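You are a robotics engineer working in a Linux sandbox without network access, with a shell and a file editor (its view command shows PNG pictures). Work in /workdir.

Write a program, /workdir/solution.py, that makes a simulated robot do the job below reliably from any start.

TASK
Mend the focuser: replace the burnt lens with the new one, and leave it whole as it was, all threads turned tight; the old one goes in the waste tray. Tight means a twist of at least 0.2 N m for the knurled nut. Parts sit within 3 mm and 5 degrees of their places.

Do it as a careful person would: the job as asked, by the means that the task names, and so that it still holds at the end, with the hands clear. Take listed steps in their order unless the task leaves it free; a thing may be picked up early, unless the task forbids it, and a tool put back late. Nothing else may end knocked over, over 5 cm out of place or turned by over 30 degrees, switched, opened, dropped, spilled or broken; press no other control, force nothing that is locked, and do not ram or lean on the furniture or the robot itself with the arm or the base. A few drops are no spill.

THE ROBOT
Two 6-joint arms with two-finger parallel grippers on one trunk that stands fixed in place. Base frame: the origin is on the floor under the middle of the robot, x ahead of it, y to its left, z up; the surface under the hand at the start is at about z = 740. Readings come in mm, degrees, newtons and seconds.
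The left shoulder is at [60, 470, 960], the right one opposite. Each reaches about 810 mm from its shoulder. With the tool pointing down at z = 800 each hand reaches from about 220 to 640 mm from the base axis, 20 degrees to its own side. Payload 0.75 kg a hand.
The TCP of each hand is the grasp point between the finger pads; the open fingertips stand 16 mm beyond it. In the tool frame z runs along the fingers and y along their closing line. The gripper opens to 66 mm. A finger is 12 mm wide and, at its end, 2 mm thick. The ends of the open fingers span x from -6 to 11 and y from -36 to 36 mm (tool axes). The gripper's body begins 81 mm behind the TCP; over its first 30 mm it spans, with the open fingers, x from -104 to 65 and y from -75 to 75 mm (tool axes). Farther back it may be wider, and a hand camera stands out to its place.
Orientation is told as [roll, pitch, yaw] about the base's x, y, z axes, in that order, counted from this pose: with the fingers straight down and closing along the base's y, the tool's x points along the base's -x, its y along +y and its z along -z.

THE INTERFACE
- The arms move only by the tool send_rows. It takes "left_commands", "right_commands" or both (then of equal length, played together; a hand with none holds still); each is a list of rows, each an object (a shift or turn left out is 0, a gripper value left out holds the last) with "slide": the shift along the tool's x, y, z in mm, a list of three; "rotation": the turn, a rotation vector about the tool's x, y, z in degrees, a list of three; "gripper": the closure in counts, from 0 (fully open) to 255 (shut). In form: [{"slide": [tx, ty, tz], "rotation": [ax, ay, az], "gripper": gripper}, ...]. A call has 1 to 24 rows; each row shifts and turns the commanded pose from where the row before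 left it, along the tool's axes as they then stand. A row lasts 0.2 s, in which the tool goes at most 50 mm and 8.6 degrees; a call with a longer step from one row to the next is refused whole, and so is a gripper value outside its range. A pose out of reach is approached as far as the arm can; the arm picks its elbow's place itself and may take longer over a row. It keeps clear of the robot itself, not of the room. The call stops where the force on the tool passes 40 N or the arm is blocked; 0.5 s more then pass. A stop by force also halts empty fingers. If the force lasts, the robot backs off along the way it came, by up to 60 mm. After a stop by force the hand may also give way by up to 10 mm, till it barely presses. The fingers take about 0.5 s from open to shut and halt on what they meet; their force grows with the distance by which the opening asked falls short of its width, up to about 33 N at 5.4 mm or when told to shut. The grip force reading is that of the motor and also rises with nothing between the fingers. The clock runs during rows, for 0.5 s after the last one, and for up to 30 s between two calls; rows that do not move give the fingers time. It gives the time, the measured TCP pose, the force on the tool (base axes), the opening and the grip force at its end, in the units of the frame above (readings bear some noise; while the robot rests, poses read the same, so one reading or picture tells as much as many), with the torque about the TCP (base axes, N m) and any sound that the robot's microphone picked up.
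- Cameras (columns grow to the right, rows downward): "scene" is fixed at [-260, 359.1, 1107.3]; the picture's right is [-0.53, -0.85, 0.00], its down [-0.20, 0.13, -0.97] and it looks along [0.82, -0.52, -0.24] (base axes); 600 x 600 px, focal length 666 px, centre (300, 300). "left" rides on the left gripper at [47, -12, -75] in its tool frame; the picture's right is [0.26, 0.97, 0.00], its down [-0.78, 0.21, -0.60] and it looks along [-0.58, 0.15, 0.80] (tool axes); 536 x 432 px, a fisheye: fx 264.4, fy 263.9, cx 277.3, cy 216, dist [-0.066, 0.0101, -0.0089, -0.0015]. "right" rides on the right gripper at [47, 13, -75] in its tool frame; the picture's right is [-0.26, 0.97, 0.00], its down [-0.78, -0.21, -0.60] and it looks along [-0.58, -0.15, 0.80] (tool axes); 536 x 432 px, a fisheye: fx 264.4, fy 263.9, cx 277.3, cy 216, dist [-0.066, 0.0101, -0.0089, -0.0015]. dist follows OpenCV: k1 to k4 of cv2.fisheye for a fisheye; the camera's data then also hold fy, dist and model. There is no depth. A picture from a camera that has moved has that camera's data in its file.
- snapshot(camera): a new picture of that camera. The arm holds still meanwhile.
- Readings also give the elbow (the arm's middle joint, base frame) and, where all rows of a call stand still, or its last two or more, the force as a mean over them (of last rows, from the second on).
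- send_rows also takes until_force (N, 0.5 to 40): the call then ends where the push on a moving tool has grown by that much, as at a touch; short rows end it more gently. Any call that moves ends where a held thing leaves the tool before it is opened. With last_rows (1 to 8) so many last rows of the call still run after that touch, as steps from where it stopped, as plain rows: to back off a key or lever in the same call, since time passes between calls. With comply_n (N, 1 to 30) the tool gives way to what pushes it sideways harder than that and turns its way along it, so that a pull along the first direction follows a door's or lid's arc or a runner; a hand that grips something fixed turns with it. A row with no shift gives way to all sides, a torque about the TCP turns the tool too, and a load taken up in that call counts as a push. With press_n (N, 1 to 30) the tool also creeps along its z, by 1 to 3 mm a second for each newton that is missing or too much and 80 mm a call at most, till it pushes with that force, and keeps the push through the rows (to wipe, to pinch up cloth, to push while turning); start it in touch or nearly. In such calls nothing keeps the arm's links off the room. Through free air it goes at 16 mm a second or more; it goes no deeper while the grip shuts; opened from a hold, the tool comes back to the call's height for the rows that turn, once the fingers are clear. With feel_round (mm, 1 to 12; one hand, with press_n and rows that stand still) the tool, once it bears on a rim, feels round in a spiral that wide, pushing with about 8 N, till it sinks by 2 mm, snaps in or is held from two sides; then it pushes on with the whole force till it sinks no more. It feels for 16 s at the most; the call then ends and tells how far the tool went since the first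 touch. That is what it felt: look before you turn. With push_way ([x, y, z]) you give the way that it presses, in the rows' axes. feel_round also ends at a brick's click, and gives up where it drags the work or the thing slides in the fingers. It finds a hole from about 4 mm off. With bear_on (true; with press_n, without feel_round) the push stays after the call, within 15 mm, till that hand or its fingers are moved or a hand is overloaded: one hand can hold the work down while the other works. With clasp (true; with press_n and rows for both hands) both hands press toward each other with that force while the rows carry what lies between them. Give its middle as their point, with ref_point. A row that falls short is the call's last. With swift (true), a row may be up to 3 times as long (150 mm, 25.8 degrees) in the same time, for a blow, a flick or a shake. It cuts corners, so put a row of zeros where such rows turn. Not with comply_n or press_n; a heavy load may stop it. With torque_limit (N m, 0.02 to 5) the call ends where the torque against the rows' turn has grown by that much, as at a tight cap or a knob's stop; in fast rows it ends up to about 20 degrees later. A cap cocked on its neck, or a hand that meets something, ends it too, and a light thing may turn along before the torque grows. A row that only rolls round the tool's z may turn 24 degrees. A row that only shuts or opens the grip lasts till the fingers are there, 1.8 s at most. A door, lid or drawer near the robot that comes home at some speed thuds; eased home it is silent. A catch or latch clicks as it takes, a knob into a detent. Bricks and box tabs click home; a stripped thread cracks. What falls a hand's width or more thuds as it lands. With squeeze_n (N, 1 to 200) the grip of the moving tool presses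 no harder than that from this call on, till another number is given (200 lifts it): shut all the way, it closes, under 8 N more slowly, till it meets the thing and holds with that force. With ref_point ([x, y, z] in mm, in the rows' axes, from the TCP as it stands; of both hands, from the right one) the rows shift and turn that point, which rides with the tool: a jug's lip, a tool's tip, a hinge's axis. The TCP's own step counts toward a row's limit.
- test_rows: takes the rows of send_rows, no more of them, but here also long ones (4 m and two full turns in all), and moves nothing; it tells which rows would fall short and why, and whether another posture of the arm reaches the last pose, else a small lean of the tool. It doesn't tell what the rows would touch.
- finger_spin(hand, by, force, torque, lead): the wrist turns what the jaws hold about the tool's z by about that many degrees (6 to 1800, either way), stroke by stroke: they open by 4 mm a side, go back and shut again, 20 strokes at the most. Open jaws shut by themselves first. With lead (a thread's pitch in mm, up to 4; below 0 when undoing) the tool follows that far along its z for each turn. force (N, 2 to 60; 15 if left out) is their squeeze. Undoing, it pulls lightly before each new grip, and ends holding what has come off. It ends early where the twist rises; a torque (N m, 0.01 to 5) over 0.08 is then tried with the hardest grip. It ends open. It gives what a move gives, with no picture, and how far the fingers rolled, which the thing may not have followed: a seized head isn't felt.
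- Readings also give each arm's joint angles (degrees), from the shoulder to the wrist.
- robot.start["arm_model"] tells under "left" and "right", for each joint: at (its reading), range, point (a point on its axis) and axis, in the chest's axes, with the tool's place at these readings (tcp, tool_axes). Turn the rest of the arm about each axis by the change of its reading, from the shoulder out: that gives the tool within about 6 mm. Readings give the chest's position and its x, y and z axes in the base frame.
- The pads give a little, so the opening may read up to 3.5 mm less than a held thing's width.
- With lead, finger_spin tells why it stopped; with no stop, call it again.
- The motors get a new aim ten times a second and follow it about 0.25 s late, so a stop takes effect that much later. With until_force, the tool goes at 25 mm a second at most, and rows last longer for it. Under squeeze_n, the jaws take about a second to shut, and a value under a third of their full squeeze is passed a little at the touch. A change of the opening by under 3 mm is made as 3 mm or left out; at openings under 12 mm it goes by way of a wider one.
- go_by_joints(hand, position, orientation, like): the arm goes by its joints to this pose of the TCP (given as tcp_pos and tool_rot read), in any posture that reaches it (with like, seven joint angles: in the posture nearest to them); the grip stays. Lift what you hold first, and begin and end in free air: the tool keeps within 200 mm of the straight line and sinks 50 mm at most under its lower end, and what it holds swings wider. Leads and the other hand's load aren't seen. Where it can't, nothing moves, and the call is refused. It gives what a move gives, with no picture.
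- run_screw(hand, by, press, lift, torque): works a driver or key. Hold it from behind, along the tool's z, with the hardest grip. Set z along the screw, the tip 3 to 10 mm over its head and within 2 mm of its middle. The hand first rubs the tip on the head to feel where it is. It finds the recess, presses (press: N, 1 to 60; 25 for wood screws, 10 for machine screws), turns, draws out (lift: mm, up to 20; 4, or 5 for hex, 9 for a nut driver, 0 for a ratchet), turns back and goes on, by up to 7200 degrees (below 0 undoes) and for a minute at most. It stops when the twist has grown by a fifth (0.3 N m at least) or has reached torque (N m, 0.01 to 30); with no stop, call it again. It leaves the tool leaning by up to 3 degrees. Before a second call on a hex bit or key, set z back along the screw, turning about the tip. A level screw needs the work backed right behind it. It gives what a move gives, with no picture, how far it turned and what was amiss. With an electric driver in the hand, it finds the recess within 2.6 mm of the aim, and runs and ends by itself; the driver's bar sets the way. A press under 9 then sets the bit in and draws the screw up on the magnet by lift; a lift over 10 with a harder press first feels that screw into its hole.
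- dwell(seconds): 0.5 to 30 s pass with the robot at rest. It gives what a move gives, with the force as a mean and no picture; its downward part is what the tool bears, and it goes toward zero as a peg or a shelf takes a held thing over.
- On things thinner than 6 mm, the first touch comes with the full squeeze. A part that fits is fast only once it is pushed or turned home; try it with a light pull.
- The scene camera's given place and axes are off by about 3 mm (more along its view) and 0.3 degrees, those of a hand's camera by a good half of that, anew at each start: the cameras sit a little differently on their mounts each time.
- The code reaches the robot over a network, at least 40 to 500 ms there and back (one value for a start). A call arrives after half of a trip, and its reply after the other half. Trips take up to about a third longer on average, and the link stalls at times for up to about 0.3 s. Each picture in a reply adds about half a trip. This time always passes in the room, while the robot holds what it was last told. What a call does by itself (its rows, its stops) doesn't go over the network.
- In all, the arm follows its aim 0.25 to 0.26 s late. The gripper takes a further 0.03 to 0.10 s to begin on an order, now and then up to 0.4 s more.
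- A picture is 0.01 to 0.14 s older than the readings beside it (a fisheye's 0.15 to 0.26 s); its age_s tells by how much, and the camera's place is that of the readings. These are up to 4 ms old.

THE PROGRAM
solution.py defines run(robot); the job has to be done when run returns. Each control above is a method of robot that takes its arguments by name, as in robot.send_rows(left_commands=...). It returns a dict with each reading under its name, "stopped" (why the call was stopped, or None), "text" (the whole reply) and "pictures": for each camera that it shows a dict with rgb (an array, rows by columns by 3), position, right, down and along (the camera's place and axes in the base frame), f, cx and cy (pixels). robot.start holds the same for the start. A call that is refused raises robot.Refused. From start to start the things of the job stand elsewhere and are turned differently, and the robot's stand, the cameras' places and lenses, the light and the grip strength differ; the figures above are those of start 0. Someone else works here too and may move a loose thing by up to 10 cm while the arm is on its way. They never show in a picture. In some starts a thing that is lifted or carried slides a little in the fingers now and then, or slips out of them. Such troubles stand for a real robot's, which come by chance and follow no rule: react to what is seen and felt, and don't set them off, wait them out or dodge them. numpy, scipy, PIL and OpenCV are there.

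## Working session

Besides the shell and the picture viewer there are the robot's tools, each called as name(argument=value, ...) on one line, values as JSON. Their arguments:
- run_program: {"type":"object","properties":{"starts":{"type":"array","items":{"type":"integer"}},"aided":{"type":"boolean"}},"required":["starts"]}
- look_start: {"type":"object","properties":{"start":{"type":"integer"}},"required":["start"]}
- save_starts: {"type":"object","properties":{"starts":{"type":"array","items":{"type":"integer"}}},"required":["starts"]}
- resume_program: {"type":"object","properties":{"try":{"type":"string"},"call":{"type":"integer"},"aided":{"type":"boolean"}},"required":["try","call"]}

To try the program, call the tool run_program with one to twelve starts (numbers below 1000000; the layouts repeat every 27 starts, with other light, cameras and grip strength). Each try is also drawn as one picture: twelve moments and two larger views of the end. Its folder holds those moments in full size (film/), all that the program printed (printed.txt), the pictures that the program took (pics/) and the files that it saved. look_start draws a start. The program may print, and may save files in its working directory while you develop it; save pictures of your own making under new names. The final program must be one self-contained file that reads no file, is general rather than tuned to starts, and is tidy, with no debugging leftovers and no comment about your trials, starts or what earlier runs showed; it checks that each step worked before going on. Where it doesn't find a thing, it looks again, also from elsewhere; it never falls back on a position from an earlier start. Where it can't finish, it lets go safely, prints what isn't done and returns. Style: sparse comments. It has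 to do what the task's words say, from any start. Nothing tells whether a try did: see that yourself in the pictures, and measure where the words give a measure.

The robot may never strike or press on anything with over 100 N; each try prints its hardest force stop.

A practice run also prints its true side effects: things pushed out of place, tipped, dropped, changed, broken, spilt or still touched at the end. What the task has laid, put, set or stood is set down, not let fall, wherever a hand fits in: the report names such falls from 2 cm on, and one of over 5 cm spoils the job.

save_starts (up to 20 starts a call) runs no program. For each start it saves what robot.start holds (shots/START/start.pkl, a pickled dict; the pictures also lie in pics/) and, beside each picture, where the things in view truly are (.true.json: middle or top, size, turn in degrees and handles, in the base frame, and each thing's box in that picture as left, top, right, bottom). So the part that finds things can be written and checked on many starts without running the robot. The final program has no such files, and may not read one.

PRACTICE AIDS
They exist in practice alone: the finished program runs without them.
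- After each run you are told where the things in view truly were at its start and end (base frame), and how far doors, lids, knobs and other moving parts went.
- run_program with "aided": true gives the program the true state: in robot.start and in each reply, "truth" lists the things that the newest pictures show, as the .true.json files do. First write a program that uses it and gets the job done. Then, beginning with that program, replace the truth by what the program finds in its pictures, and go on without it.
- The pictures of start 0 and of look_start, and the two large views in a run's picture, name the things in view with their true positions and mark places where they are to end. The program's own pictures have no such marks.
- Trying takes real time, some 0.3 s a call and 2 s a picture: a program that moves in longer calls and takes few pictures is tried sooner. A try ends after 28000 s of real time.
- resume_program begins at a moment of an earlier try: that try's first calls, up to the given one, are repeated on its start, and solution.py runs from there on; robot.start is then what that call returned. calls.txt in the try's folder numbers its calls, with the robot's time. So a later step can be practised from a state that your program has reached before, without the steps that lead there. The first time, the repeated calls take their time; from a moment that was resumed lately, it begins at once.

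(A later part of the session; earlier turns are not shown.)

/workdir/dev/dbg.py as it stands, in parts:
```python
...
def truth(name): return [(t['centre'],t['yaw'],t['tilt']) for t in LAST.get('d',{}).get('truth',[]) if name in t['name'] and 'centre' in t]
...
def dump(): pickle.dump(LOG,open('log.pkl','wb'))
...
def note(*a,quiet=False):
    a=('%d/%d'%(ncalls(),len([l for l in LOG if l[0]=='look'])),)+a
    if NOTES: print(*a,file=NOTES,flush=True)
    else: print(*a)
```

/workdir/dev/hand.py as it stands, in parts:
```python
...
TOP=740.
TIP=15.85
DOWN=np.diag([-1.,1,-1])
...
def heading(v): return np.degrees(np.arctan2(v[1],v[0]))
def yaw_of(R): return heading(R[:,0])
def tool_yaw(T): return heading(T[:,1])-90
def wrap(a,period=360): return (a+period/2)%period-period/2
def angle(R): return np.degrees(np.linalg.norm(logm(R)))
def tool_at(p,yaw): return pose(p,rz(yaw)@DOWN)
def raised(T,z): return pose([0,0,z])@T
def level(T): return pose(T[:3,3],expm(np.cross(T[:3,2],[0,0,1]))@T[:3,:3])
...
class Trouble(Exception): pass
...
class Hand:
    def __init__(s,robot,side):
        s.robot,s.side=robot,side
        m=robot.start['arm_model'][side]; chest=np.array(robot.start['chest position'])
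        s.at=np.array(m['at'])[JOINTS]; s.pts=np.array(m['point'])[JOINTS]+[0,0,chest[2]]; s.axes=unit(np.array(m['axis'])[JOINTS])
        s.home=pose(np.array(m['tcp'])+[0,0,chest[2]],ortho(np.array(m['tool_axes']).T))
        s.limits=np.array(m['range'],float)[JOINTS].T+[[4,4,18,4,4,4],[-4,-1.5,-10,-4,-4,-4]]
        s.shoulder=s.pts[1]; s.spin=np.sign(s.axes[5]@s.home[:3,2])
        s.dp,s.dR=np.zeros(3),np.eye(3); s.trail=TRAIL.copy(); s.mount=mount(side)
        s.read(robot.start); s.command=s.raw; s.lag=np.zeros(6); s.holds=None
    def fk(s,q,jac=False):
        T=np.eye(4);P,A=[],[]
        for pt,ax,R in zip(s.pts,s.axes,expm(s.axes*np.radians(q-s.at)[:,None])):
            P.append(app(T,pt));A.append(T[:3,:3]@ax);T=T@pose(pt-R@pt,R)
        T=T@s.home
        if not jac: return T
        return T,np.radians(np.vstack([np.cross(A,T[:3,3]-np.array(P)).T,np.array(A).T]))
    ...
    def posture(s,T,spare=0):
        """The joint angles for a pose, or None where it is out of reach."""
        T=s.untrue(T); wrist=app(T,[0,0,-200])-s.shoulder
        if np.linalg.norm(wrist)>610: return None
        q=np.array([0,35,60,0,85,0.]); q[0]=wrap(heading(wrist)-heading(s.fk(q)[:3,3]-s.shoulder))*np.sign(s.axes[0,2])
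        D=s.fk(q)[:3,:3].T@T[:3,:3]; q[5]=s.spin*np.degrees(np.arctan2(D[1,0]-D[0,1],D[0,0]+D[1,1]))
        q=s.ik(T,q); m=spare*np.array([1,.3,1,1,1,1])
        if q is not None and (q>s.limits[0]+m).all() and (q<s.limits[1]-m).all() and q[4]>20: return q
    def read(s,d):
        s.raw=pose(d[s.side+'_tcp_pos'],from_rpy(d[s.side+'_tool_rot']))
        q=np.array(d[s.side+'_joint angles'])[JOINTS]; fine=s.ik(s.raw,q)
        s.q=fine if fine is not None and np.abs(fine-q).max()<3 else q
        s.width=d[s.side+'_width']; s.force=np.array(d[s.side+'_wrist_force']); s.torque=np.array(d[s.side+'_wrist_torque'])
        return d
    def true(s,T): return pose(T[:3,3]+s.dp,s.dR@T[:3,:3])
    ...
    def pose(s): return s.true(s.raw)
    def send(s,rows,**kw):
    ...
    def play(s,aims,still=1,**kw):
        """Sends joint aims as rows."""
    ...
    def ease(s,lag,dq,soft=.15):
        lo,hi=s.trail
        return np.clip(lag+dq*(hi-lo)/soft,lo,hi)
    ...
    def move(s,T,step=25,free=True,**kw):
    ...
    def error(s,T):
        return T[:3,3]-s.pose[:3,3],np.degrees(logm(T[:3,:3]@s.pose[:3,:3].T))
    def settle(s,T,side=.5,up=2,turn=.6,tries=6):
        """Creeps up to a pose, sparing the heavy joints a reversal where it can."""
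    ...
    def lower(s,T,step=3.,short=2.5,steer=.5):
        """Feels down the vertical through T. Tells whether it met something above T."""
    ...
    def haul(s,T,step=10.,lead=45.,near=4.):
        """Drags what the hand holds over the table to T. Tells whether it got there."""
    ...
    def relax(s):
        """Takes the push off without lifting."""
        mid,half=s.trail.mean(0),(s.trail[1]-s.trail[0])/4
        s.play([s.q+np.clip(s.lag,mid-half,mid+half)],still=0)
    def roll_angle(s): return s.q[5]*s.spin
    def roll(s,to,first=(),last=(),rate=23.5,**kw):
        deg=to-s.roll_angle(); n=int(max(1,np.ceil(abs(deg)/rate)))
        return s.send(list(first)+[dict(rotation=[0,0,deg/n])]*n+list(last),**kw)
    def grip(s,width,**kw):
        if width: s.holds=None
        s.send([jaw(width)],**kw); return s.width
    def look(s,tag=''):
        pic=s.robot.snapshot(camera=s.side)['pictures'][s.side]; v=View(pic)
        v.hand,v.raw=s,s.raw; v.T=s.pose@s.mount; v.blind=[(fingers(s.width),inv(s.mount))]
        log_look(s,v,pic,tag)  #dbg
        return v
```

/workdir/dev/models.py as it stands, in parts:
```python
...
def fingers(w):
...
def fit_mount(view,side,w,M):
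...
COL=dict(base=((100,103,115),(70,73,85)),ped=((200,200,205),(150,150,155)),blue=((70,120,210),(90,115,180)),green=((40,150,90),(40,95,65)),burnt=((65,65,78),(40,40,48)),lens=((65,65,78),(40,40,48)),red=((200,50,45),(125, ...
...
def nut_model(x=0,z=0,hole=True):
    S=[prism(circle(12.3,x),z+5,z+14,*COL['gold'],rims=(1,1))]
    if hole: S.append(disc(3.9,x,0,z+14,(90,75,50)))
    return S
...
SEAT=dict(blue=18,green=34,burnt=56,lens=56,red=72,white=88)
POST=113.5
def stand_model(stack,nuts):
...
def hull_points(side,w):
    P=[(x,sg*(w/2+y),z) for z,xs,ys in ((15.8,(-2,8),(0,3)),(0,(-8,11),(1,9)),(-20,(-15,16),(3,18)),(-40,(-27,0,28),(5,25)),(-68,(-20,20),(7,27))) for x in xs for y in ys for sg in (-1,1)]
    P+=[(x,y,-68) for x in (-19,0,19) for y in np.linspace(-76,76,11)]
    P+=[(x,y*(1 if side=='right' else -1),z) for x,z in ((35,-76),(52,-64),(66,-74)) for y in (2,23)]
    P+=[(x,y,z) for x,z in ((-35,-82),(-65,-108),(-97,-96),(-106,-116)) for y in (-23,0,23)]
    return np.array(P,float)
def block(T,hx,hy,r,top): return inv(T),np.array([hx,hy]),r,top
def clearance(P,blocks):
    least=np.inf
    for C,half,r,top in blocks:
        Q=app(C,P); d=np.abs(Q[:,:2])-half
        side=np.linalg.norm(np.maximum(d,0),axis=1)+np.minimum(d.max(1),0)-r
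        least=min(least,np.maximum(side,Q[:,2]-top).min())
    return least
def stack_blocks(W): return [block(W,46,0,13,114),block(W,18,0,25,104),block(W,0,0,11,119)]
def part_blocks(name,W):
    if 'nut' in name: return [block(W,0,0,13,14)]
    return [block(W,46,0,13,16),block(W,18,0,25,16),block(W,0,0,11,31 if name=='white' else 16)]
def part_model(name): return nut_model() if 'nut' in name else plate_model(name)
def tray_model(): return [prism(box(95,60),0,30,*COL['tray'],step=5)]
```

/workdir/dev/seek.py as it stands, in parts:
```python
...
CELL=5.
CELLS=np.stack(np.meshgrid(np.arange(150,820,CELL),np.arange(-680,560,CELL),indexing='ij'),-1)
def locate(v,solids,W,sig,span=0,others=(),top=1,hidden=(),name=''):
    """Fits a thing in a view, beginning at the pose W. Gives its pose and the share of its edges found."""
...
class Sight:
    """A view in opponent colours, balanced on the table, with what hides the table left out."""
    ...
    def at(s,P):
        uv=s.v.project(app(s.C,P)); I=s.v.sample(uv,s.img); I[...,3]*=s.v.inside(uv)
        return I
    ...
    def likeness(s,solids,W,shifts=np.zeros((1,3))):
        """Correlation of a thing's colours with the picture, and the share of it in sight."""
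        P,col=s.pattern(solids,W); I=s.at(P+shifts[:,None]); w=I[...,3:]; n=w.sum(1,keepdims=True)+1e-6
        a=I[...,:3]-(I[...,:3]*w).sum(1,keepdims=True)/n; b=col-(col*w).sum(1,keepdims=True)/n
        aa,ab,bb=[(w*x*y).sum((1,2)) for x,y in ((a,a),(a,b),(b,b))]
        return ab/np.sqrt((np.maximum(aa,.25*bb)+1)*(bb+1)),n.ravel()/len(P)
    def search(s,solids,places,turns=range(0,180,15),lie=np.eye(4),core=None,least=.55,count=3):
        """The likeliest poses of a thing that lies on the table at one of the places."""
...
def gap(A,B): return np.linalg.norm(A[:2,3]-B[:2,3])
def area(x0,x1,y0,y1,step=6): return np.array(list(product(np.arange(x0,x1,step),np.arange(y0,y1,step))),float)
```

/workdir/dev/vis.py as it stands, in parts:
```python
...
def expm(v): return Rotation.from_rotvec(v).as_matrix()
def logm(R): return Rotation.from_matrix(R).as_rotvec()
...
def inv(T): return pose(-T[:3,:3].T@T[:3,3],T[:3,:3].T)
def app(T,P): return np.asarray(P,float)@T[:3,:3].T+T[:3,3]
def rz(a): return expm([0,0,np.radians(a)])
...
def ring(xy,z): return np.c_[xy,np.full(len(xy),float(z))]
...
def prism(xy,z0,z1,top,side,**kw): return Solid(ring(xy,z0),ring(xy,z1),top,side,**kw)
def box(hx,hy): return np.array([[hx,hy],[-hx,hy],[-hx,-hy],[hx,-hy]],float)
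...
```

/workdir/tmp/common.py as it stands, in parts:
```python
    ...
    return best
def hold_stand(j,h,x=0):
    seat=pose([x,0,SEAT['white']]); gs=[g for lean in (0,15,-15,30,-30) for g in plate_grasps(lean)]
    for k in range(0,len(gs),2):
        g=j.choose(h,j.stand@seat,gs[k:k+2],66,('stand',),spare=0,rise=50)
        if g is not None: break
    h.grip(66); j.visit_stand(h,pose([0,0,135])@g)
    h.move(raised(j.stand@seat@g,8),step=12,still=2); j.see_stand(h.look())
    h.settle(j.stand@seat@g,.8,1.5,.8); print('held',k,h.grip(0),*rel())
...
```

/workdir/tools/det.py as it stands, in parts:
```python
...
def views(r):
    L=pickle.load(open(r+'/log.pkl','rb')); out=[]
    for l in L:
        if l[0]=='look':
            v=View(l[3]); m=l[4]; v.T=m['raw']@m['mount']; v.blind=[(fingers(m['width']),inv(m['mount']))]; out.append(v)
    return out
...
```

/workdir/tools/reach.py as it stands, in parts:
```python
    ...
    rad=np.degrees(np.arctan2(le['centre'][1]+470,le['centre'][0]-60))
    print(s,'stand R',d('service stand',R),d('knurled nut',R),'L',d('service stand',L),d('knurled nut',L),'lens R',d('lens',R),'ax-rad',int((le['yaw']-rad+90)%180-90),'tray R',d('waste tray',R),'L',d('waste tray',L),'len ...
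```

```bash
cd /workdir; cp dev/job.py old/job_v3.py; cp dev/hand.py old/hand_v3.py; cat > dev/job.py <<'EOF'
from seek import *
from collections import namedtuple
from scipy.optimize import least_squares

Grasp=namedtuple('Grasp','T opening width')
def pinch(p,yaw=0,lean=0,tip=0,pad=3):
    """The tool with its fingertips at p, leaning about its closing line and tipped across it."""
    return pose(p,rz(yaw)@DOWN@expm([np.radians(tip),0,0])@expm([0,-np.radians(lean),0]))@pose([-pad,0,-TIP])
def by_flats(leans=(0,)):
    return [Grasp(pinch([3*np.tan(np.radians(lean))*c,0,3+abs(lean)/20],90-90*c,lean),66,47.5) for lean in leans for c in (1,-1)]
def by_ring(leans=(15,25,35)):
    return [Grasp(pinch([0,0,12.3],side+turn,lean,pad=6.5),52,38.5) for lean in leans for turn in (0,20,-20,40,-40) for side in (90,-90)]
def by_knurl(leans=(0,)):
    return [Grasp(pinch([0,0,5],yaw,lean,pad=0),44,23.3) for lean in leans for yaw in (0,60,-60,120,-120)]
def any_grasp(name):
    if 'nut' in name: return by_knurl((0,15,30))
    return by_flats((0,15,-15,28,-28,38))+(by_ring() if name!='white' else [])
def on_table(W): return pose([W[0,3],W[1,3],TOP],rz(yaw_of(W)))
def tilt(W): return np.degrees(np.arccos(np.clip(W[2,2],-1,1)))
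def patch(hx,hy,step=12): return ring(np.array(list(product(np.linspace(-hx,hx,int(2*hx/step)+2),np.linspace(-hy,hy,int(2*hy/step)+2)))),0)
def cell(P): return tuple(np.clip(np.round((P[:,:2]-CELLS[0,0])/CELL),0,np.array(CELLS.shape[:2])-1).astype(int).T)
def title(name): return 'knurled nut' if 'nut' in name else dict(burnt='burnt lens',lens='new lens',red='cover glass',white='nozzle plate')[name]
TOUR=dict(left=((300,60,-35),(400,200,-15),(300,380,0)),right=((540,-360,0),(350,-360,0),(300,-100,30),(470,-120,20)))

class Bench:
    """What is known of the things on the table, and the looking that keeps it true."""
    def __init__(s,robot):
        s.robot=robot; s.right,s.left=Hand(robot,'right'),Hand(robot,'left')
        s.stack=['blue','green','burnt','red','white']; s.nuts={-1:0,1:0}; s.loose={}; s.views=[]
        s.stand=s.tray=s.home=None; s.free=np.zeros(CELLS.shape[:2],bool)
    def stand_solids(s): return stand_model(s.stack,s.nuts)
    def things(s,*skip):
        out=[(part_model(name),W) for name,W in s.loose.items() if name not in skip]
        if 'stand' not in skip: out.append((s.stand_solids(),s.stand))
        if 'tray' not in skip and s.tray is not None: out.append((tray_model(),s.tray))
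        return out
    def blocks(s,*skip):
        out=[b for name,W in s.loose.items() if name not in skip for b in part_blocks(name,W)]
        if 'stand' not in skip: out+=stack_blocks(s.stand)+[block(s.stand,85,60,0,15)]
        return out+tray_blocks(s.tray)+[block(pose([0,0,TOP]),2000,2000,0,-8)]
    def fits(s,h,G,width,skip=(),room=8,spare=4,rise=70):
        """The joint angles for a grasp that the hand can reach from above without touching anything."""
        if h.posture(raised(G,rise),spare) is not None and clearance(app(G,hull_points(h.side,width)),s.blocks(*skip))>room:
            return h.posture(G,spare)
    def choose(s,h,W,grasps,skip=(),**kw):
        found=[(tilt(g.T@pose(R=DOWN))*8+abs(q[5])+(g.width<40)*200,i) for i,g in enumerate(grasps) for q in [s.fits(h,W@g.T,g.opening,skip,**kw)] if q is not None]
        return grasps[min(found)[1]] if found else None
    def within(s,h,T,most=592):
        """Draws a pose toward the shoulder until the arm reaches it."""
        d=app(T,[0,0,-200])-h.shoulder; r=np.hypot(*d[:2]); limit=np.sqrt(most**2-d[2]**2)
        return pose(np.r_[d[:2]/r*(np.clip(r,215,limit)-r),0])@T
    def ahead(s,h,W): return heading(W[:3,3]-h.shoulder)
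    def reach(s,h,P): return np.linalg.norm((P-h.shoulder)[...,:2],axis=-1)
    def travel(s,h,T,high=TOP+165):
        other=s.left if h is s.right else s.right
        if gap(T,other.pose)<330: s.park(other)
        here=h.pose
        if gap(T,here)>25 or angle(T[:3,:3]@here[:3,:3].T)>25:
            if here[2,3]<high-5: h.move(s.within(h,raised(here,high-here[2,3])),still=0)
            if T[2,3]<high-5: h.move(s.within(h,raised(T,high-T[2,3])),step=40,still=0)
        h.move(T,step=25 if T[2,3]<high else 40,still=2)
    def park(s,h):
        T=tool_at([310,np.sign(h.shoulder[1])*400,TOP+300],0)
        if gap(T,h.pose)>40:
            h.move(s.within(h,raised(h.pose,max(0,TOP+200-h.pose[2,3]))),still=0); h.move(T,step=45)
    def overlook(s,h,W,height=230,turn=0,back=0):
        """A picture from above a place."""
        ahead=s.ahead(h,W); p=W[:3,3]-back*rz(ahead)[:,0]; p[2]=TOP+height
        s.travel(h,s.within(h,tool_at(p,ahead+turn)@pose([-20,0,0])))
        return h.look()
    def tour(s,h):
        for x,y,yaw in TOUR[h.side]:
            s.travel(h,s.within(h,tool_at([x,y,TOP+310],yaw)))
            yield h.look()
    def check_mount(s,h,v):
        M,share=fit_mount(v,h.side,h.width,h.mount)
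        if share>.3: h.mount=M
        v.T=h.pose@h.mount; v.blind=[(fingers(h.width),inv(h.mount))]
    def seek(s,views,solids,places,sig,hidden=(),sure=1.6,name='',**kw):
        """The best pose of a thing in any of the views, with a score of up to 2."""
        best=0,None
        for v in views:
            v.T=v.hand.true(v.raw)@v.hand.mount; sight=Sight(v,hidden)
            for like,W in sight.search(solids,places,**kw):
                if like<.45: break
                for span in (8,0): W,score=locate(v,solids,W,sig,span,hidden=hidden,name=name)
                like,share=sight.likeness(solids,W); score=(score+like[0])*min(1,share[0]/kw.get('least',.55))
                if score>best[0]: best=score,W
            if best[0]>sure: break
        note('seek',name,round(best[0],2),best[1] is not None and (best[1][:3,3],round(yaw_of(best[1])),round(tilt(best[1]))))  #dbg
        return best

    def survey(s):
        left=list(s.tour(s.left)); s.views=list(s.tour(s.right))
        s.find_stand(s.views[::-1]+left); s.calibrate(); s.home=on_table(s.stand)
        s.find_tray(left+s.views)
        s.find_part(s.right,'lens',s.views)
        s.chart(s.views)
        s.mark(s.stand,110,85); s.mark(s.loose['lens'],75,40); s.mark(s.tray,105,70)
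    def chart(s,views):
        for v in views:
            v.T=v.hand.true(v.raw)@v.hand.mount
            s.free|=Sight(v).bare(np.dstack([CELLS,np.full(CELLS.shape[:2],TOP)]))[1]
    def mark(s,W,hx,hy): s.free[cell(app(W,patch(hx,hy,3)))]=True
    def looks(s,h,W=None):
        """Pictures from over a place and round it, then of the whole table."""
        if W is not None:
            for turn,back in ((0,0),(-70,70),(70,70),(0,-90)): yield s.overlook(h,W,250,turn,back)
        yield from s.tour(h)
    def find_stand(s,views=()):
        for source in (views,s.looks(s.right,s.stand)):
            score,W=s.seek(source,s.stand_solids(),area(240,720,-500,300,8),[15,15,15,.1,.1,.15],core=30,count=2,name='stand')
            if score>1.15: s.stand=W; return
        raise Trouble('the stand cannot be found')
    def find_tray(s,views=()):
        for source in (views,s.looks(s.left,s.tray)):
            score,W=s.seek(source,tray_model(),area(260,740,-250,480,10),[20,20,10,.06,.06,.2],s.things('tray','burnt'),core=15,count=2,name='tray')
            if score>1.2: s.tray=on_table(W); return
        raise Trouble('the waste tray cannot be found')
    def find_part(s,h,name,views=()):
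        nut='nut' in name; last=s.loose.get(name); places=area(220,760,-560,420,4 if nut else 5)
        if last is not None: places=places[np.linalg.norm(places-last[:2,3],axis=1)<260]
        for source in (views,s.looks(h,s.stand if last is None else last)):
            score,W=s.seek(source,part_model(name),places,[10,10,3,.03,.03,1e-4 if nut else .15],s.things(name),1.55,core=12,turns=[0] if nut else range(0,180,15),name=name)
            if score>1.25: s.loose[name]=level(W); return
        raise Trouble('the %s cannot be found'%title(name))
    def calibrate(s):
        """Views of the stand from several sides tell how the right hand truly lies against its readings."""
        h=s.right; S=s.stand_solids(); seen=[]; h.grip(66)
        def model(x):
            pivot=pose([0,0,TIP]); M=pivot@pose(R=expm([x[3],x[4],0]))@inv(pivot)@h.mount
            return [pose(raw[:3,3]+[0,0,x[5]],expm(x[:3])@raw[:3,:3])@M@T for raw,T in seen],M,pose(x[6:9],expm([x[9],x[10],0])@rz(x[11]))
        def residual(x,firm):
            Ws,M,W=model(x); D=[pose([0,0,-60])@inv(W)@V@pose([0,0,60]) for V in Ws]
            return np.concatenate([np.r_[d[:3,3]/.7,logm(d[:3,:3])/.003] for d in D]+[x[3:5]/.005,x[:3]/.05,x[5:6]/3,firm*np.r_[x[8]-TOP,x[9:11]*300]])
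        for attempt in range(3):
            seen.clear()
            for turn,back,z in ((0,20,260),(-115,40,185),(0,60,175),(115,40,185)):
                v=s.overlook(h,s.stand,z+15*attempt,turn*(1-.1*attempt),back); s.views.append(v)
                if not turn: s.check_mount(h,v)
                W,score=locate(v,S,s.stand,[30,30,30,.2,.2,.2],40,top=2,name='stand')
                if score<.7: W,score=locate(v,S,W,[30,30,30,.2,.2,.2],16,name='stand')
                if score>.55: seen.append((h.raw,inv(v.T)@W)); s.stand=W
            if len(seen)<3: s.find_stand(); continue
            for firm in (0,10):
                r=least_squares(residual,np.r_[np.zeros(6),s.stand[:3,3],0,0,yaw_of(s.stand)],x_scale=[.01]*5+[1]*4+[.01,.01,1],args=(firm,)); x=r.x
                if np.hypot(*x[9:11])>.025: break
            note('calibrated',np.degrees(x[:5]),x[5:9],np.degrees(x[9:11]),round(x[11],1),round(r.cost,1))  #dbg
            if r.cost<100:
                h.dR,h.dp=expm(x[:3]),np.array([0,0,x[5]]); _,h.mount,s.stand=model(x)
                return
        raise Trouble('the views of the stand do not agree')
    def align(s,h):
        """Corrects the left hand's readings by a view of the stand."""
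        S=s.stand_solids(); h.grip(66)
        for lean,height in ((20,200),(30,230),(10,260)):
            T=s.within(h,pinch(app(s.stand,[0,0,height]),s.ahead(h,s.stand),lean)@pose([40,0,0]),580); s.travel(h,T)
            v=h.look(); s.check_mount(h,v); seen=s.stand
            for span in (40,10): seen,score=locate(v,S,seen,[30,30,20,.06,.06,.06],span,top=3,name='align')
            if score>.55 and angle(seen[:3,:3].T@s.stand[:3,:3])<12:
                P=s.stand@inv(seen)@h.pose; h.dR=P[:3,:3]@h.raw[:3,:3].T; h.dp=P[:3,3]-h.raw[:3,3]; h.aligned=True
                note('aligned',round(score,2),h.dp,np.degrees(logm(h.dR)))  #dbg
                return
        raise Trouble('the left hand does not see the stand')
    def see_stand(s,v,span=12,sig=(4,4,.7,.004,.004,.05),hidden=()):
        W,score=locate(v,s.stand_solids(),s.stand if tilt(s.stand)>1.5 else level(s.stand),sig,span,hidden=hidden,name='stand')
        if score>.35: s.stand=W
        return score>.35
    def visit_stand(s,h,T):
        """Goes to a pose over the stand, given in the stand's axes, and finds the stand anew from there."""
        for _ in range(3):
            s.travel(h,s.within(h,s.stand@T)); v=h.look()
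            if s.see_stand(v,20,(10,10,1.5,.006,.006,.1)): return
            s.find_stand(); s.stand=on_table(s.stand)
        raise Trouble('the stand is lost from sight')
    def see_part(s,h,name,span):
        W=s.loose[name]; v=h.look(); turn=1e-4 if 'nut' in name else span/100; solids=part_model(name)
        W,score=locate(v,solids,level(W),[span,span,2.5,.01,.01,turn],span,top=2,hidden=s.things(name),name=name)
        like=Sight(v,s.things(name)).likeness(solids,W)[0][0]; note('    like',round(like,2))  #dbg
        if score>.45 and like>.5: s.loose[name]=level(W)
        return score>.45 and like>.5
    def see_tray(s,h):
        for _ in range(2):
            v=s.overlook(h,s.tray,220); W=s.tray
            for span in (40,10): W,score=locate(v,tray_model(),on_table(W),[span,span,4,.02,.02,.1],span,top=2,hidden=s.things('tray','burnt'),name='tray')
            if score>.55: s.tray=on_table(W); return v
            s.find_tray([v])
        return v
    def in_hand(s,h,v,held):
        W,score=locate(v,part_model(h.holds),h.pose@held,[4,2,3,.03,.1,.03] if 'nut' not in h.holds else [3,1,2,.02,.05,1e-4],12,top=2,name='held')
        return inv(h.pose)@W if score>.4 else held
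    def spots(s,name):
        """Free places on the table for a part within easy reach of the right hand, the nearest to the stand first."""
        h=s.right; nut='nut' in name; blocks=s.blocks(name)[:-1]; body=patch(38,38) if nut else patch(72,52)
        low=cv2.distanceTransform(s.free.astype(np.uint8),cv2.DIST_L2,3)*CELL
        high=cv2.distanceTransform((s.free|(CELLS[...,0]<270)&(np.abs(CELLS[...,1])<400)).astype(np.uint8),cv2.DIST_L2,3)*CELL
        P=ring(area(255,600,-480,120,15),TOP); r=s.reach(h,P); P,r=P[(r>290)&(r<562)],r[(r>290)&(r<562)]
        for p in P[np.argsort(np.linalg.norm(P-s.stand[:3,3],axis=1)+.6*np.maximum(0,r-480))]:
            for turn in (0,) if nut else (0,30,-30,60,-60,90):
                W=pose(p,rz(s.ahead(h,pose(p))+turn)); G=W@by_flats()[0].T; B=app(W,body)
                if low[cell(B)].min()>4 and clearance(B,blocks)>6 and high[cell(app(G,hull_points('right',66)))].min()>12 and s.fits(h,G,66,(name,),7.9,8) is not None and clearance(app(G,hull_points('right',66)),stack_blocks(s.stand))>20: yield W
    def spot(s,name,wanted=lambda W:True):
        """A place for a part that a fresh look shows to be bare."""
        for _ in range(6):
            W=next(filter(wanted,s.spots(name)),None)
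            if W is None: return None
            P=app(W,patch(26,26,4) if 'nut' in name else patch(62,36,4))
            seen,bare=Sight(s.overlook(s.right,W,190),s.things()).bare(P[:,None]); taken=(seen&~bare).ravel()
            note('spot',name,W[:2,3],round(yaw_of(W)),'seen',round(seen.mean(),2),'taken',round(taken.mean(),2))  #dbg
            if taken.mean()<.04: return W
            s.free[cell(P[taken])]=False

class Job(Bench):
    def pick(s,h,name,grasps):
        """Takes a part from the table. Gives its pose in the hand, or None where no grasp fits."""
        nut='nut' in name
        for _ in range(6):
            W=s.loose[name]
            if nut: W=s.loose[name]=pose(W[:3,3],rz(s.ahead(h,W)))
            g=s.choose(h,W,grasps,(name,),room=4,spare=0)
            if g is None: return None
            h.grip(g.opening); s.travel(h,raised(W@g.T,65))
            if not s.see_part(h,name,30): s.find_part(h,name); continue
            if gap(W,s.loose[name])>20 or abs(wrap(yaw_of(W)-yaw_of(s.loose[name])))>15: continue
            h.move(raised(s.loose[name]@g.T,22),step=12,still=2)
            if not s.see_part(h,name,10): s.find_part(h,name); continue
            G=s.loose[name]@g.T; h.move(raised(G,9),step=6); h.settle(raised(G,8),.7 if nut else 1.2,3,1)
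            ring_grip=30<g.width<40
            if h.lower(raised(G,-6*ring_grip),2 if ring_grip else 4) and ring_grip: h.relax()
            if h.error(G)[0][2]>-5 and abs(h.grip(0)-g.width)<3.5:
                note('picked',name,h.error(G)[0],h.width)  #dbg
                held=inv(h.pose)@s.loose.pop(name); h.holds=name
                h.move(raised(h.pose,30),step=10,still=2)
                return s.in_hand(h,h.look(),held)
            note('missed',name,h.error(G)[0],h.width)  #dbg
            h.grip(g.opening); h.move(raised(h.pose,40))
        raise Trouble('the %s could not be picked up'%title(name))
    def put(s,h,held,W):
        name=h.holds; s.travel(h,raised(W@inv(held),45)); held=s.in_hand(h,h.look(),held)
        G=W@inv(held); h.move(raised(G,12),step=10); h.lower(raised(G,-12))
        note('put',name,h.error(G)[0],h.force)  #dbg
        s.loose[name]=on_table(h.pose@held); h.relax(); h.grip(h.width+12); h.move(raised(h.pose,45),step=12)
    def usable(s,h,name,W,T):
        """The grasps with which a hand can carry a part from W to T."""
        near=lambda G:np.linalg.norm(app(G,[0,0,-200])-h.shoulder)<585
        return [g for g in any_grasp(name) if near(raised(W@g.T,60)) and near(raised(T@g.T,60)) and all(s.fits(h,X@g.T,g.opening,(name,),4,2) is not None for X in (W,T))]
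    def fetch(s,name,grasps):
        """Takes a part with one of these grasps, first moving it to where they fit if need be."""
        h=s.right
        for _ in range(3):
            held=s.pick(h,name,grasps)
            if held is not None: return held
            s.bring(name)
        raise Trouble('the %s cannot be taken where it lies'%title(name))
    def bring(s,name):
        h=s.right; here=s.loose[name]; grasps=any_grasp(name)
        if 'nut' in name: here=s.loose[name]=pose(here[:3,3],rz(s.ahead(h,here)))
        g=s.choose(h,here,grasps,(name,),room=4,spare=0)
        if g is None: raise Trouble('the %s lies out of reach'%title(name))
        turned=lambda W:W@pose(R=rz(180*round(wrap(yaw_of(here)-yaw_of(W))/180)))
        W=s.spot(name,lambda W:s.fits(h,turned(W)@g.T,g.opening,(name,),6,4) is not None)
        if W is None: raise Trouble('there is no room on the table for the '+title(name))
        held=s.pick(h,name,[g])
        if held is not None: s.put(h,held,turned(W))
    def tray_places(s):
        return [s.tray@pose([x,0,4],rz(side+turn)) for x,turn in ((0,0),(0,25),(0,-25),(20,0),(-20,0),(15,40),(15,-40),(-15,40),(-15,-40)) for side in (0,180)]
    def tray_plan(s,W):
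        for h in (s.right,s.left):
            if s.reach(h,s.tray[:3,3])<740:
                for T in s.tray_places():
                    grasps=[g for g in s.usable(h,'burnt',W,T) if g.width>40]
                    if grasps: return h,T,grasps
    def in_tray(s,h):
        I=Sight(s.see_tray(h)).at(app(s.tray,patch(85,50,3)+[0,0,16])[:,None])[:,0]
        dark=((I[:,0]<100)&(I[:,1]<25)&(I[:,3]>.9)).mean(); note('in tray',round(dark,2))  #dbg
        return dark>.11
    def discard(s):
        for _ in range(5):
            if 'burnt' not in s.loose: return
            plan=s.tray_plan(s.loose['burnt'])
            if plan is None:
                W=s.spot('burnt',s.tray_plan)
                if W is None: raise Trouble('the waste tray is out of reach')
                held=s.fetch('burnt',by_flats()); G=min((W@pose(R=rz(side)) for side in (0,180)),key=lambda W:abs(wrap(tool_yaw(W@inv(held))-s.ahead(s.right,W))))
                s.put(s.right,held,G); continue
            h=plan[0]
            if not h.aligned: s.align(h)
            s.see_tray(h); plan=s.tray_plan(s.loose['burnt'])
            if plan is None or plan[0] is not h: continue
            _,T,grasps=plan; T=inv(s.tray)@T; held=s.pick(h,'burnt',grasps)
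            if held is None: continue
            for _ in range(3):
                s.travel(h,s.within(h,raised(s.tray@T@inv(held),70))); v=h.look(); held=s.in_hand(h,v,held); before=s.tray
                W,score=locate(v,tray_model(),s.tray,[15,15,3,.01,.01,.1],20,hidden=[(part_model('burnt'),h.pose@held)],name='tray')
                if score>.45: s.tray=on_table(W)
                else: s.find_tray()
                if gap(before,s.tray)<15: break
            s.put(h,held,s.tray@T)
            if s.in_tray(h): del s.loose['burnt']
            else: s.find_part(h,'burnt')
        if 'burnt' in s.loose: raise Trouble('the burnt lens could not be put in the waste tray')

    def workable(s,W,limit): return s.reach(s.right,app(W,[[46,0,0],[-46,0,0]])).max()<limit
    def holds_for(s,h,goal):
        """The best grip on the top plate for sliding the stand to a goal."""
        for lean,tip in sorted(product((0,15,-15,28,-28,38),(0,8,-8,16,-16)),key=lambda o:abs(o[0])+2.5*abs(o[1])):
            G=[pinch([4*np.sign(lean)*c,0,SEAT['white']+3+abs(lean)/20],90-90*c,lean,tip) for c in (1,-1)]
            G=[(abs(q[5]),i) for i,g in enumerate(G) for q in [h.posture(s.stand@g,3)] if q is not None and all(h.posture(T,2) is not None for T in (raised(s.stand@g,45),raised(goal@g,45),goal@g))] and [G[min((abs(h.posture(s.stand@g,3)[5]),i) for i,g in enumerate(G) if h.posture(s.stand@g,3) is not None and all(h.posture(T,2) is not None for T in (raised(s.stand@g,45),raised(goal@g,45),goal@g)))[1]]]
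            if G: return abs(lean)+2.5*abs(tip),G[0]
    def hold_stand(s,h,g):
        if not h.aligned: s.align(h)
        for _ in range(3):
            h.grip(66); s.visit_stand(h,pose([0,0,45])@g)
            h.move(raised(s.stand@g,10),step=12,still=2); s.see_stand(h.look())
            h.move(s.stand@g,step=6); h.settle(s.stand@g,.8,1.5,.8)
            if abs(h.grip(0)-48)<4.5: return
        raise Trouble('the stand could not be gripped')
    def slide_stand(s,goal,near=8):
        for _ in range(3):
            if gap(goal,s.stand)<near and abs(wrap(yaw_of(goal)-yaw_of(s.stand)))<6: return
            options=[(found[0]+12*(h is s.left),i,h,found[1]) for i,h in enumerate((s.right,s.left)) for found in [s.holds_for(h,goal)] if found]
            if not options: raise Trouble('the stand is out of reach')
            _,_,h,g=min(options); s.hold_stand(h,g)
            held=inv(h.pose)@s.stand; ok=h.haul(goal@inv(on_table(s.stand))@h.pose)
            note('hauled',h.side,ok,h.force,h.width)  #dbg
            h.relax(); h.relax(); s.stand=on_table(h.pose@held); h.grip(66); h.move(raised(h.pose,45),step=10,still=2)
            s.visit_stand(h,pose([0,0,45])@g); note('stand at',s.stand[:3,3],yaw_of(s.stand),'goal',goal[:2,3],yaw_of(goal))  #dbg
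    def way_is_clear(s,goal):
        blocks=s.blocks('stand')[:-1]; body=patch(85,60)+[0,0,5]; turn=wrap(yaw_of(goal)-yaw_of(s.stand))
        path=[app(pose(s.stand[:3,3]+u*(goal[:3,3]-s.stand[:3,3]),rz(yaw_of(s.stand)+u*turn)),body) for u in (0,.25,.5,.75,1)]
        room=[clearance(P,blocks) for P in path]
        return s.free[cell(np.vstack(path))].mean()>.98 and min(room)>min(room[0]-1,12) and room[-1]>12
    def draw_stand_near(s):
        if s.workable(s.stand,566): return
        moves=sorted(product(range(-160,61,10),range(-200,61,10),(0,12,-12)),key=lambda m:np.hypot(m[0],m[1])+1.5*abs(m[2]))
        goals=(pose([x,y,0])@on_table(s.stand)@pose(R=rz(turn)) for x,y,turn in moves)
        goal=next((W for W in goals if s.workable(W,548) and s.way_is_clear(W)),None)
        if goal is None: raise Trouble('there is no room to draw the stand within reach')
        s.slide_stand(goal,14); s.calibrate()

    def nut_pose(s,x,rise): return s.stand@pose([46*x,0,100+rise])
    def over_nut(s,h,x,roll):
        yaw=s.ahead(h,s.nut_pose(x,0))-roll
        return pinch([46*x,0,145],yaw-yaw_of(s.stand),pad=0)
    def take_nut(s,h,x):
        """Sees how high the nut stands and shuts the fingers on it, with the wrist's axis through it."""
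        v=h.look()
        if not s.see_stand(v): raise Trouble('the stand is lost from sight')
        N,score=locate(v,nut_model(hole=s.nuts[x]>2),s.nut_pose(x,s.nuts[x]),[.4,.4,1.5,1e-4,1e-4,1e-4],name='nut')
        s.nuts[x]=float(np.clip((inv(s.stand)@N)[2,3]-100,0,9))
        G=pinch(app(N,[0,0,max(5,8.5-s.nuts[x])]),tool_yaw(h.pose),pad=0); h.settle(G,.45,1.5,.7)
        e=h.error(G)[0]  #dbg
        h.grip(0)
        note('  take',e,h.width,'rise',round(s.nuts[x],1),round(score,2),[t[0][2] for t in truth('nut')],quiet=True)  #dbg
        return abs(h.width-23.2)<2.5
    def regrip(s,h,x,roll):
        for _ in range(3):
            h.grip(34); h.roll(roll,last=[{},{}],torque_limit=.15)
            if s.take_nut(h,x): return
        raise Trouble('a nut could not be gripped')
    def reach_nut(s,h,x,roll):
        h.grip(36); s.visit_stand(h,s.over_nut(h,x,roll))
        h.move(pinch(app(s.nut_pose(x,s.nuts[x]),[0,0,12]),tool_yaw(h.pose),pad=0),step=10)
    def room_for(s,name,wanted=None):
        W=s.spot(name,wanted) if wanted else None
        if W is None: W=s.spot(name)
        if W is None: raise Trouble('there is no room on the table for the '+title(name))
        return W
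    def undo_nut(s,x):
        if x not in s.nuts: return
        h=s.right; name='nut %d'%x; spot=s.room_for(name); s.reach_nut(h,x,160); turned=s.nuts[x]*288
        for stroke in range(16):
            s.regrip(h,x,160); seen=s.nuts[x]; start=h.roll_angle()
            h.roll(-160); turned+=start-h.roll_angle(); s.nuts[x]=min(7.6,seen+1.1)
            if turned<2400 or seen<5.5: continue
            P=h.pose; held=inv(P)@s.nut_pose(x,7.5); h.move(raised(P,14),step=4,free=False)
            note('nut lift',stroke,h.pose[:3,3]-P[:3,3],h.force,h.width)  #dbg
            if h.pose[2,3]-P[2,3]>7 and h.width>20:
                del s.nuts[x]; h.holds=name; h.move(raised(P,35))
                return s.put(h,held,pose(spot[:3,3],rz(yaw_of(spot)-wrap(tool_yaw(P)-yaw_of(s.stand)))))
            h.grip(34); h.move(P,step=4)
        raise Trouble('a nut does not come off')
    def slip_on(s,h,held,seat,depth):
        """Brings the held part's holes over the posts and lowers it till the posts are depth deep in them."""
        solids=part_model(h.holds); seat=seat.copy(); seat[2,3]=POST
        s.travel(h,raised(s.stand@seat@inv(held),25))
        held=s.in_hand(h,h.look(),held); h.move(raised(s.stand@seat@inv(held),8),step=6,still=2)
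        for dx,dy in [(0,0)]*3+[(1.2*np.cos(a),1.2*np.sin(a)) for a in np.arange(9)*2.4]:
            v=h.look(); held=s.in_hand(h,v,held)
            s.see_stand(v,0,(1,1,.5,.002,.002,.008),[(solids,h.pose@held)])
            G=pose([dx,dy,0])@s.stand@seat@inv(held); h.settle(raised(G,4),.4,2,.5)
            e=h.error(G)  #dbg
            h.lower(raised(G,-depth-2),2.5,2.,.3); sunk=h.error(G)[0][2]
            note('slip on',h.holds,*e,'sunk',round(sunk,1),h.error(G)[0][:2],h.force,held[:3,3])  #dbg
            if sunk>depth-2.5: return held
            h.move(raised(G,7),step=4,still=2)
        raise Trouble('the %s does not go onto the posts'%title(h.holds))
    def do_nut(s,x):
        h=s.right; name='nut %d'%x
        if x in s.tight: return
        if x in s.nuts: s.reach_nut(h,x,-160)
        else:
            h.grip(36); over=s.over_nut(h,x,-160); s.visit_stand(h,over)
            held=s.fetch(name,by_knurl())
            s.slip_on(h,held,pose([46*x,0,0],rz(yaw_of(over@held))),6)
            s.nuts[x]=7.5; h.holds=None; h.roll(160); s.nuts[x]=7.
        for stroke in range(16):
            s.regrip(h,x,-160); seen=s.nuts[x]; start=h.roll_angle()
            d=h.roll(160,rate=23.5 if seen>2 else 14,torque_limit=.2); turned=h.roll_angle()-start
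            s.nuts[x]=max(0,seen-turned/288); note('  turned',round(turned),h.torque,quiet=not d['stopped'])  #dbg
            if d['stopped'] and s.nuts[x]<1.5 and s.tighten(h): break
        else: raise Trouble('a nut does not turn tight')
        h.grip(36); h.move(raised(h.pose,40)); s.nuts[x]=0; s.tight.add(x)
    def tighten(s,h):
        twist=[]
        for _ in range(5):
            if h.roll_angle()>165: break
            h.send([dict(rotation=[0,0,3]),{},{}]); twist.append(h.torque[2])
            if twist[-1]>.33: break
        note('tighten',np.array(twist),round(h.roll_angle()))  #dbg
        return bool(twist) and max(twist)>.27

    def plate_grasp(s,kind):
        g=s.choose(s.right,s.stand@pose([0,0,SEAT[kind]]),by_flats(),('stand',),spare=0)
        if g is None: raise Trouble('the stand is out of reach')
        return g.T
    def take_off(s,kind,wanted=None):
        if kind not in s.stack: return
        h=s.right; spot=s.room_for(kind,wanted); seat=pose([0,0,SEAT[kind]]); g=s.plate_grasp(kind)
        for _ in range(3):
            h.grip(66); s.visit_stand(h,pose([0,0,135])@g)
            h.move(raised(s.stand@seat@g,8),step=12,still=2); s.see_stand(h.look())
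            G=s.stand@seat@g; h.settle(G,.5,1.5,.6)
            if abs(h.grip(0)-47.5)<3: break
        else: raise Trouble('the %s could not be gripped'%title(kind))
        P=h.pose; held=inv(P)@s.stand@seat; s.stack.remove(kind); h.holds=kind
        for z in np.arange(14,POST-SEAT[kind]+22,14):
            h.move(raised(P,z),step=5,still=0)
            note('  lift',h.pose[:3,3]-P[:3,3],h.force,quiet=True)  #dbg
        if h.pose[2,3]-P[2,3]<POST-SEAT[kind]+3: raise Trouble('the %s sticks on the posts'%title(kind))
        s.put(h,held,spot@by_flats()[0].T@inv(g))
    def put_on(s,kind):
        if kind in s.stack: return
        h=s.right; seat=pose([0,0,SEAT[kind]]); g=s.plate_grasp(kind)
        h.grip(66); s.visit_stand(h,pose([0,0,150])@g); s.visit_stand(h,pose([0,0,120])@g)
        held=s.fetch(kind,by_flats())
        seat=seat@pose(R=rz(180*round(yaw_of(g@held)/180)))
        held=s.slip_on(h,held,seat,9); G=s.stand@seat@inv(held)
        for sway in (3,4,5,6,7,8,4,6,8,10):
            G[:2,3]=h.pose[:2,3]; h.lower(raised(G,-8),3,2.5,.15)
            note('seated',kind,sway,*h.error(G),h.force)  #dbg
            if h.error(G)[0][2]>-3.5: break
            h.rock(sway)
        else: raise Trouble('the %s does not slide down to its seat'%title(kind))
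        h.relax(); h.grip(62); s.stack.append(kind); h.move(pose([0,0,135-SEAT[kind]])@G,step=12)

    def mend(s):
        if s.home is None or not s.free.any(): s.survey()
        if 'burnt' in s.stack:
            if len(s.nuts)==2:
                if s.choose(s.right,s.loose['lens'],by_flats(),('lens',)) is None: s.bring('lens')
                s.draw_stand_near()
            for x in (-1,1): s.undo_nut(x)
            s.take_off('white'); s.take_off('red'); s.take_off('burnt',s.tray_plan)
        s.discard()
        for kind in ('lens','red','white'): s.put_on(kind)
        for x in (-1,1): s.do_nut(x)
        s.slide_stand(s.home,15)
        s.park(s.right); s.park(s.left)
EOF
python3 - <<'EOF'
import re
p='/workdir/dev/job.py'; t=open(p).read()
a=t.index("    def holds_for"); b=t.index("    def hold_stand")
t=t[:a]+'''    def holds_for(s,h,goal):
        """The best grip on the top plate for sliding the stand to a goal, and how awkward it is."""
        cost=lambda lean,tip:abs(lean)+2.5*abs(tip)
        for lean,tip in sorted(product((0,15,-15,28,-28,38),(0,8,-8,16,-16)),key=lambda o:cost(*o)):
            grips=[pinch([4*np.sign(lean)*c,0,SEAT['white']+3+abs(lean)/20],90-90*c,lean,tip) for c in (1,-1)]
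            grips=[g for g in grips if all(h.posture(raised(W@g,z),3) is not None for W in (s.stand,goal) for z in (45,0))]
            if grips: return cost(lean,tip),min(grips,key=lambda g:abs(h.posture(s.stand@g)[5]))
'''+t[b:]
t=t.replace("s.stand=s.tray=s.home=None;","s.tight=set(); s.stand=s.tray=s.home=None;")
t=t.replace("_,h.mount,s.stand=model(x)\n","_,h.mount,s.stand=model(x); h.aligned=True\n")
open(p,'w').write(t)
p='/workdir/dev/hand.py'; t=open(p).read()
t=t.replace("s.lag=np.zeros(6); s.holds=None","s.lag=np.zeros(6); s.holds=None; s.aligned=False")
t=t.replace('''    def roll_angle(s)''','''    def rock(s,sway):
        """Bears down lightly and sways from side to side, to ease a part over a ledge."""
        s.relax(); down=np.linalg.solve(s.fk(s.q,True)[1],[0,0,-1,0,0,0])
        s.play([s.q+s.ease(s.lag,down*2,.1)+down*1.5],still=0)
        steps=np.diff([(0,0,0),(1,0,0),(-1,0,0),(0,0,0),(0,1,0),(0,-1,0),(0,0,0),(0,0,1),(0,0,-1),(.7,.7,0),(-.7,-.7,0),(0,0,0)],axis=0)*sway/2
        s.send([dict(slide=[x,y,0],rotation=[0,0,turn/2.5]) for x,y,turn in steps.tolist() for _ in (0,1)]+[{}])
    def roll_angle(s)''')
open(p,'w').write(t)
p='/workdir/dev/models.py'; t=open(p).read()
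t=t.replace("def tray_model(): return [prism(box(95,60),0,30,*COL['tray'],step=5)]","""def tray_model(): return [prism(box(95,60),0,30,*COL['tray'],step=5)]
def tray_blocks(W): return [block(W@pose([x,y,0]),hx,hy,3,30) for x,y,hx,hy in ((92,0,0,57),(-92,0,0,57),(0,57,92,0),(0,-57,92,0))]""")
open(p,'w').write(t)
EOF
cat > solution.py <<'EOF'
import sys;sys.path[:0]=['/workdir/dev','/workdir/tmp']
from job import *
def run(robot):
  try:
    j=Job(robot); j.mend()
  finally: dump()
EOF
```

```text
(no output)
```

```bash
cd /workdir; cat solution.py; wc -l dev/*.py; grep -n "def holds_for" -A8 dev/job.py; grep -n "def rock" -A6 dev/hand.py; grep -n tray_blocks dev/*.py; python3 -c "
import sys;sys.path.insert(0,'dev')
import job"; ls runs | tail -3
```

```text
import sys;sys.path[:0]=['/workdir/dev','/workdir/tmp']
from job import *
def run(robot):
  try:
    j=Job(robot); j.mend()
  finally: dump()
   32 dev/dbg.py
  184 dev/hand.py
  470 dev/job.py
   31 dev/kin.py
   85 dev/models.py
   70 dev/seek.py
  189 dev/vis.py
 1061 total
304:    def holds_for(s,h,goal):
305-        """The best grip on the top plate for sliding the stand to a goal, and how awkward it is."""
306-        cost=lambda lean,tip:abs(lean)+2.5*abs(tip)
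307-        for lean,tip in sorted(product((0,15,-15,28,-28,38),(0,8,-8,16,-16)),key=lambda o:cost(*o)):
308-            grips=[pinch([4*np.sign(lean)*c,0,SEAT['white']+3+abs(lean)/20],90-90*c,lean,tip) for c in (1,-1)]
309-            grips=[g for g in grips if all(h.posture(raised(W@g,z),3) is not None for W in (s.stand,goal) for z in (45,0))]
310-            if grips: return cost(lean,tip),min(grips,key=lambda g:abs(h.posture(s.stand@g)[5]))
311-    def hold_stand(s,h,g):
312-        if not h.aligned: s.align(h)
167:    def rock(s,sway):
168-        """Bears down lightly and sways from side to side, to ease a part over a ledge."""
169-        s.relax(); down=np.linalg.solve(s.fk(s.q,True)[1],[0,0,-1,0,0,0])
170-        s.play([s.q+s.ease(s.lag,down*2,.1)+down*1.5],still=0)
171-        steps=np.diff([(0,0,0),(1,0,0),(-1,0,0),(0,0,0),(0,1,0),(0,-1,0),(0,0,0),(0,0,1),(0,0,-1),(.7,.7,0),(-.7,-.7,0),(0,0,0)],axis=0)*sway/2
172-        s.send([dict(slide=[x,y,0],rotation=[0,0,turn/2.5]) for x,y,turn in steps.tolist() for _ in (0,1)]+[{}])
173-    def roll_angle(s): return s.q[5]*s.spin
dev/job.py:40:        return out+tray_blocks(s.tray)+[block(pose([0,0,TOP]),2000,2000,0,-8)]
dev/models.py:85:def tray_blocks(W): return [block(W@pose([x,y,0]),hx,hy,3,30) for x,y,hx,hy in ((92,0,0,57),(-92,0,0,57),(0,57,92,0),(0,-57,92,0))]
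030_start51
030_start52
030_start53
```

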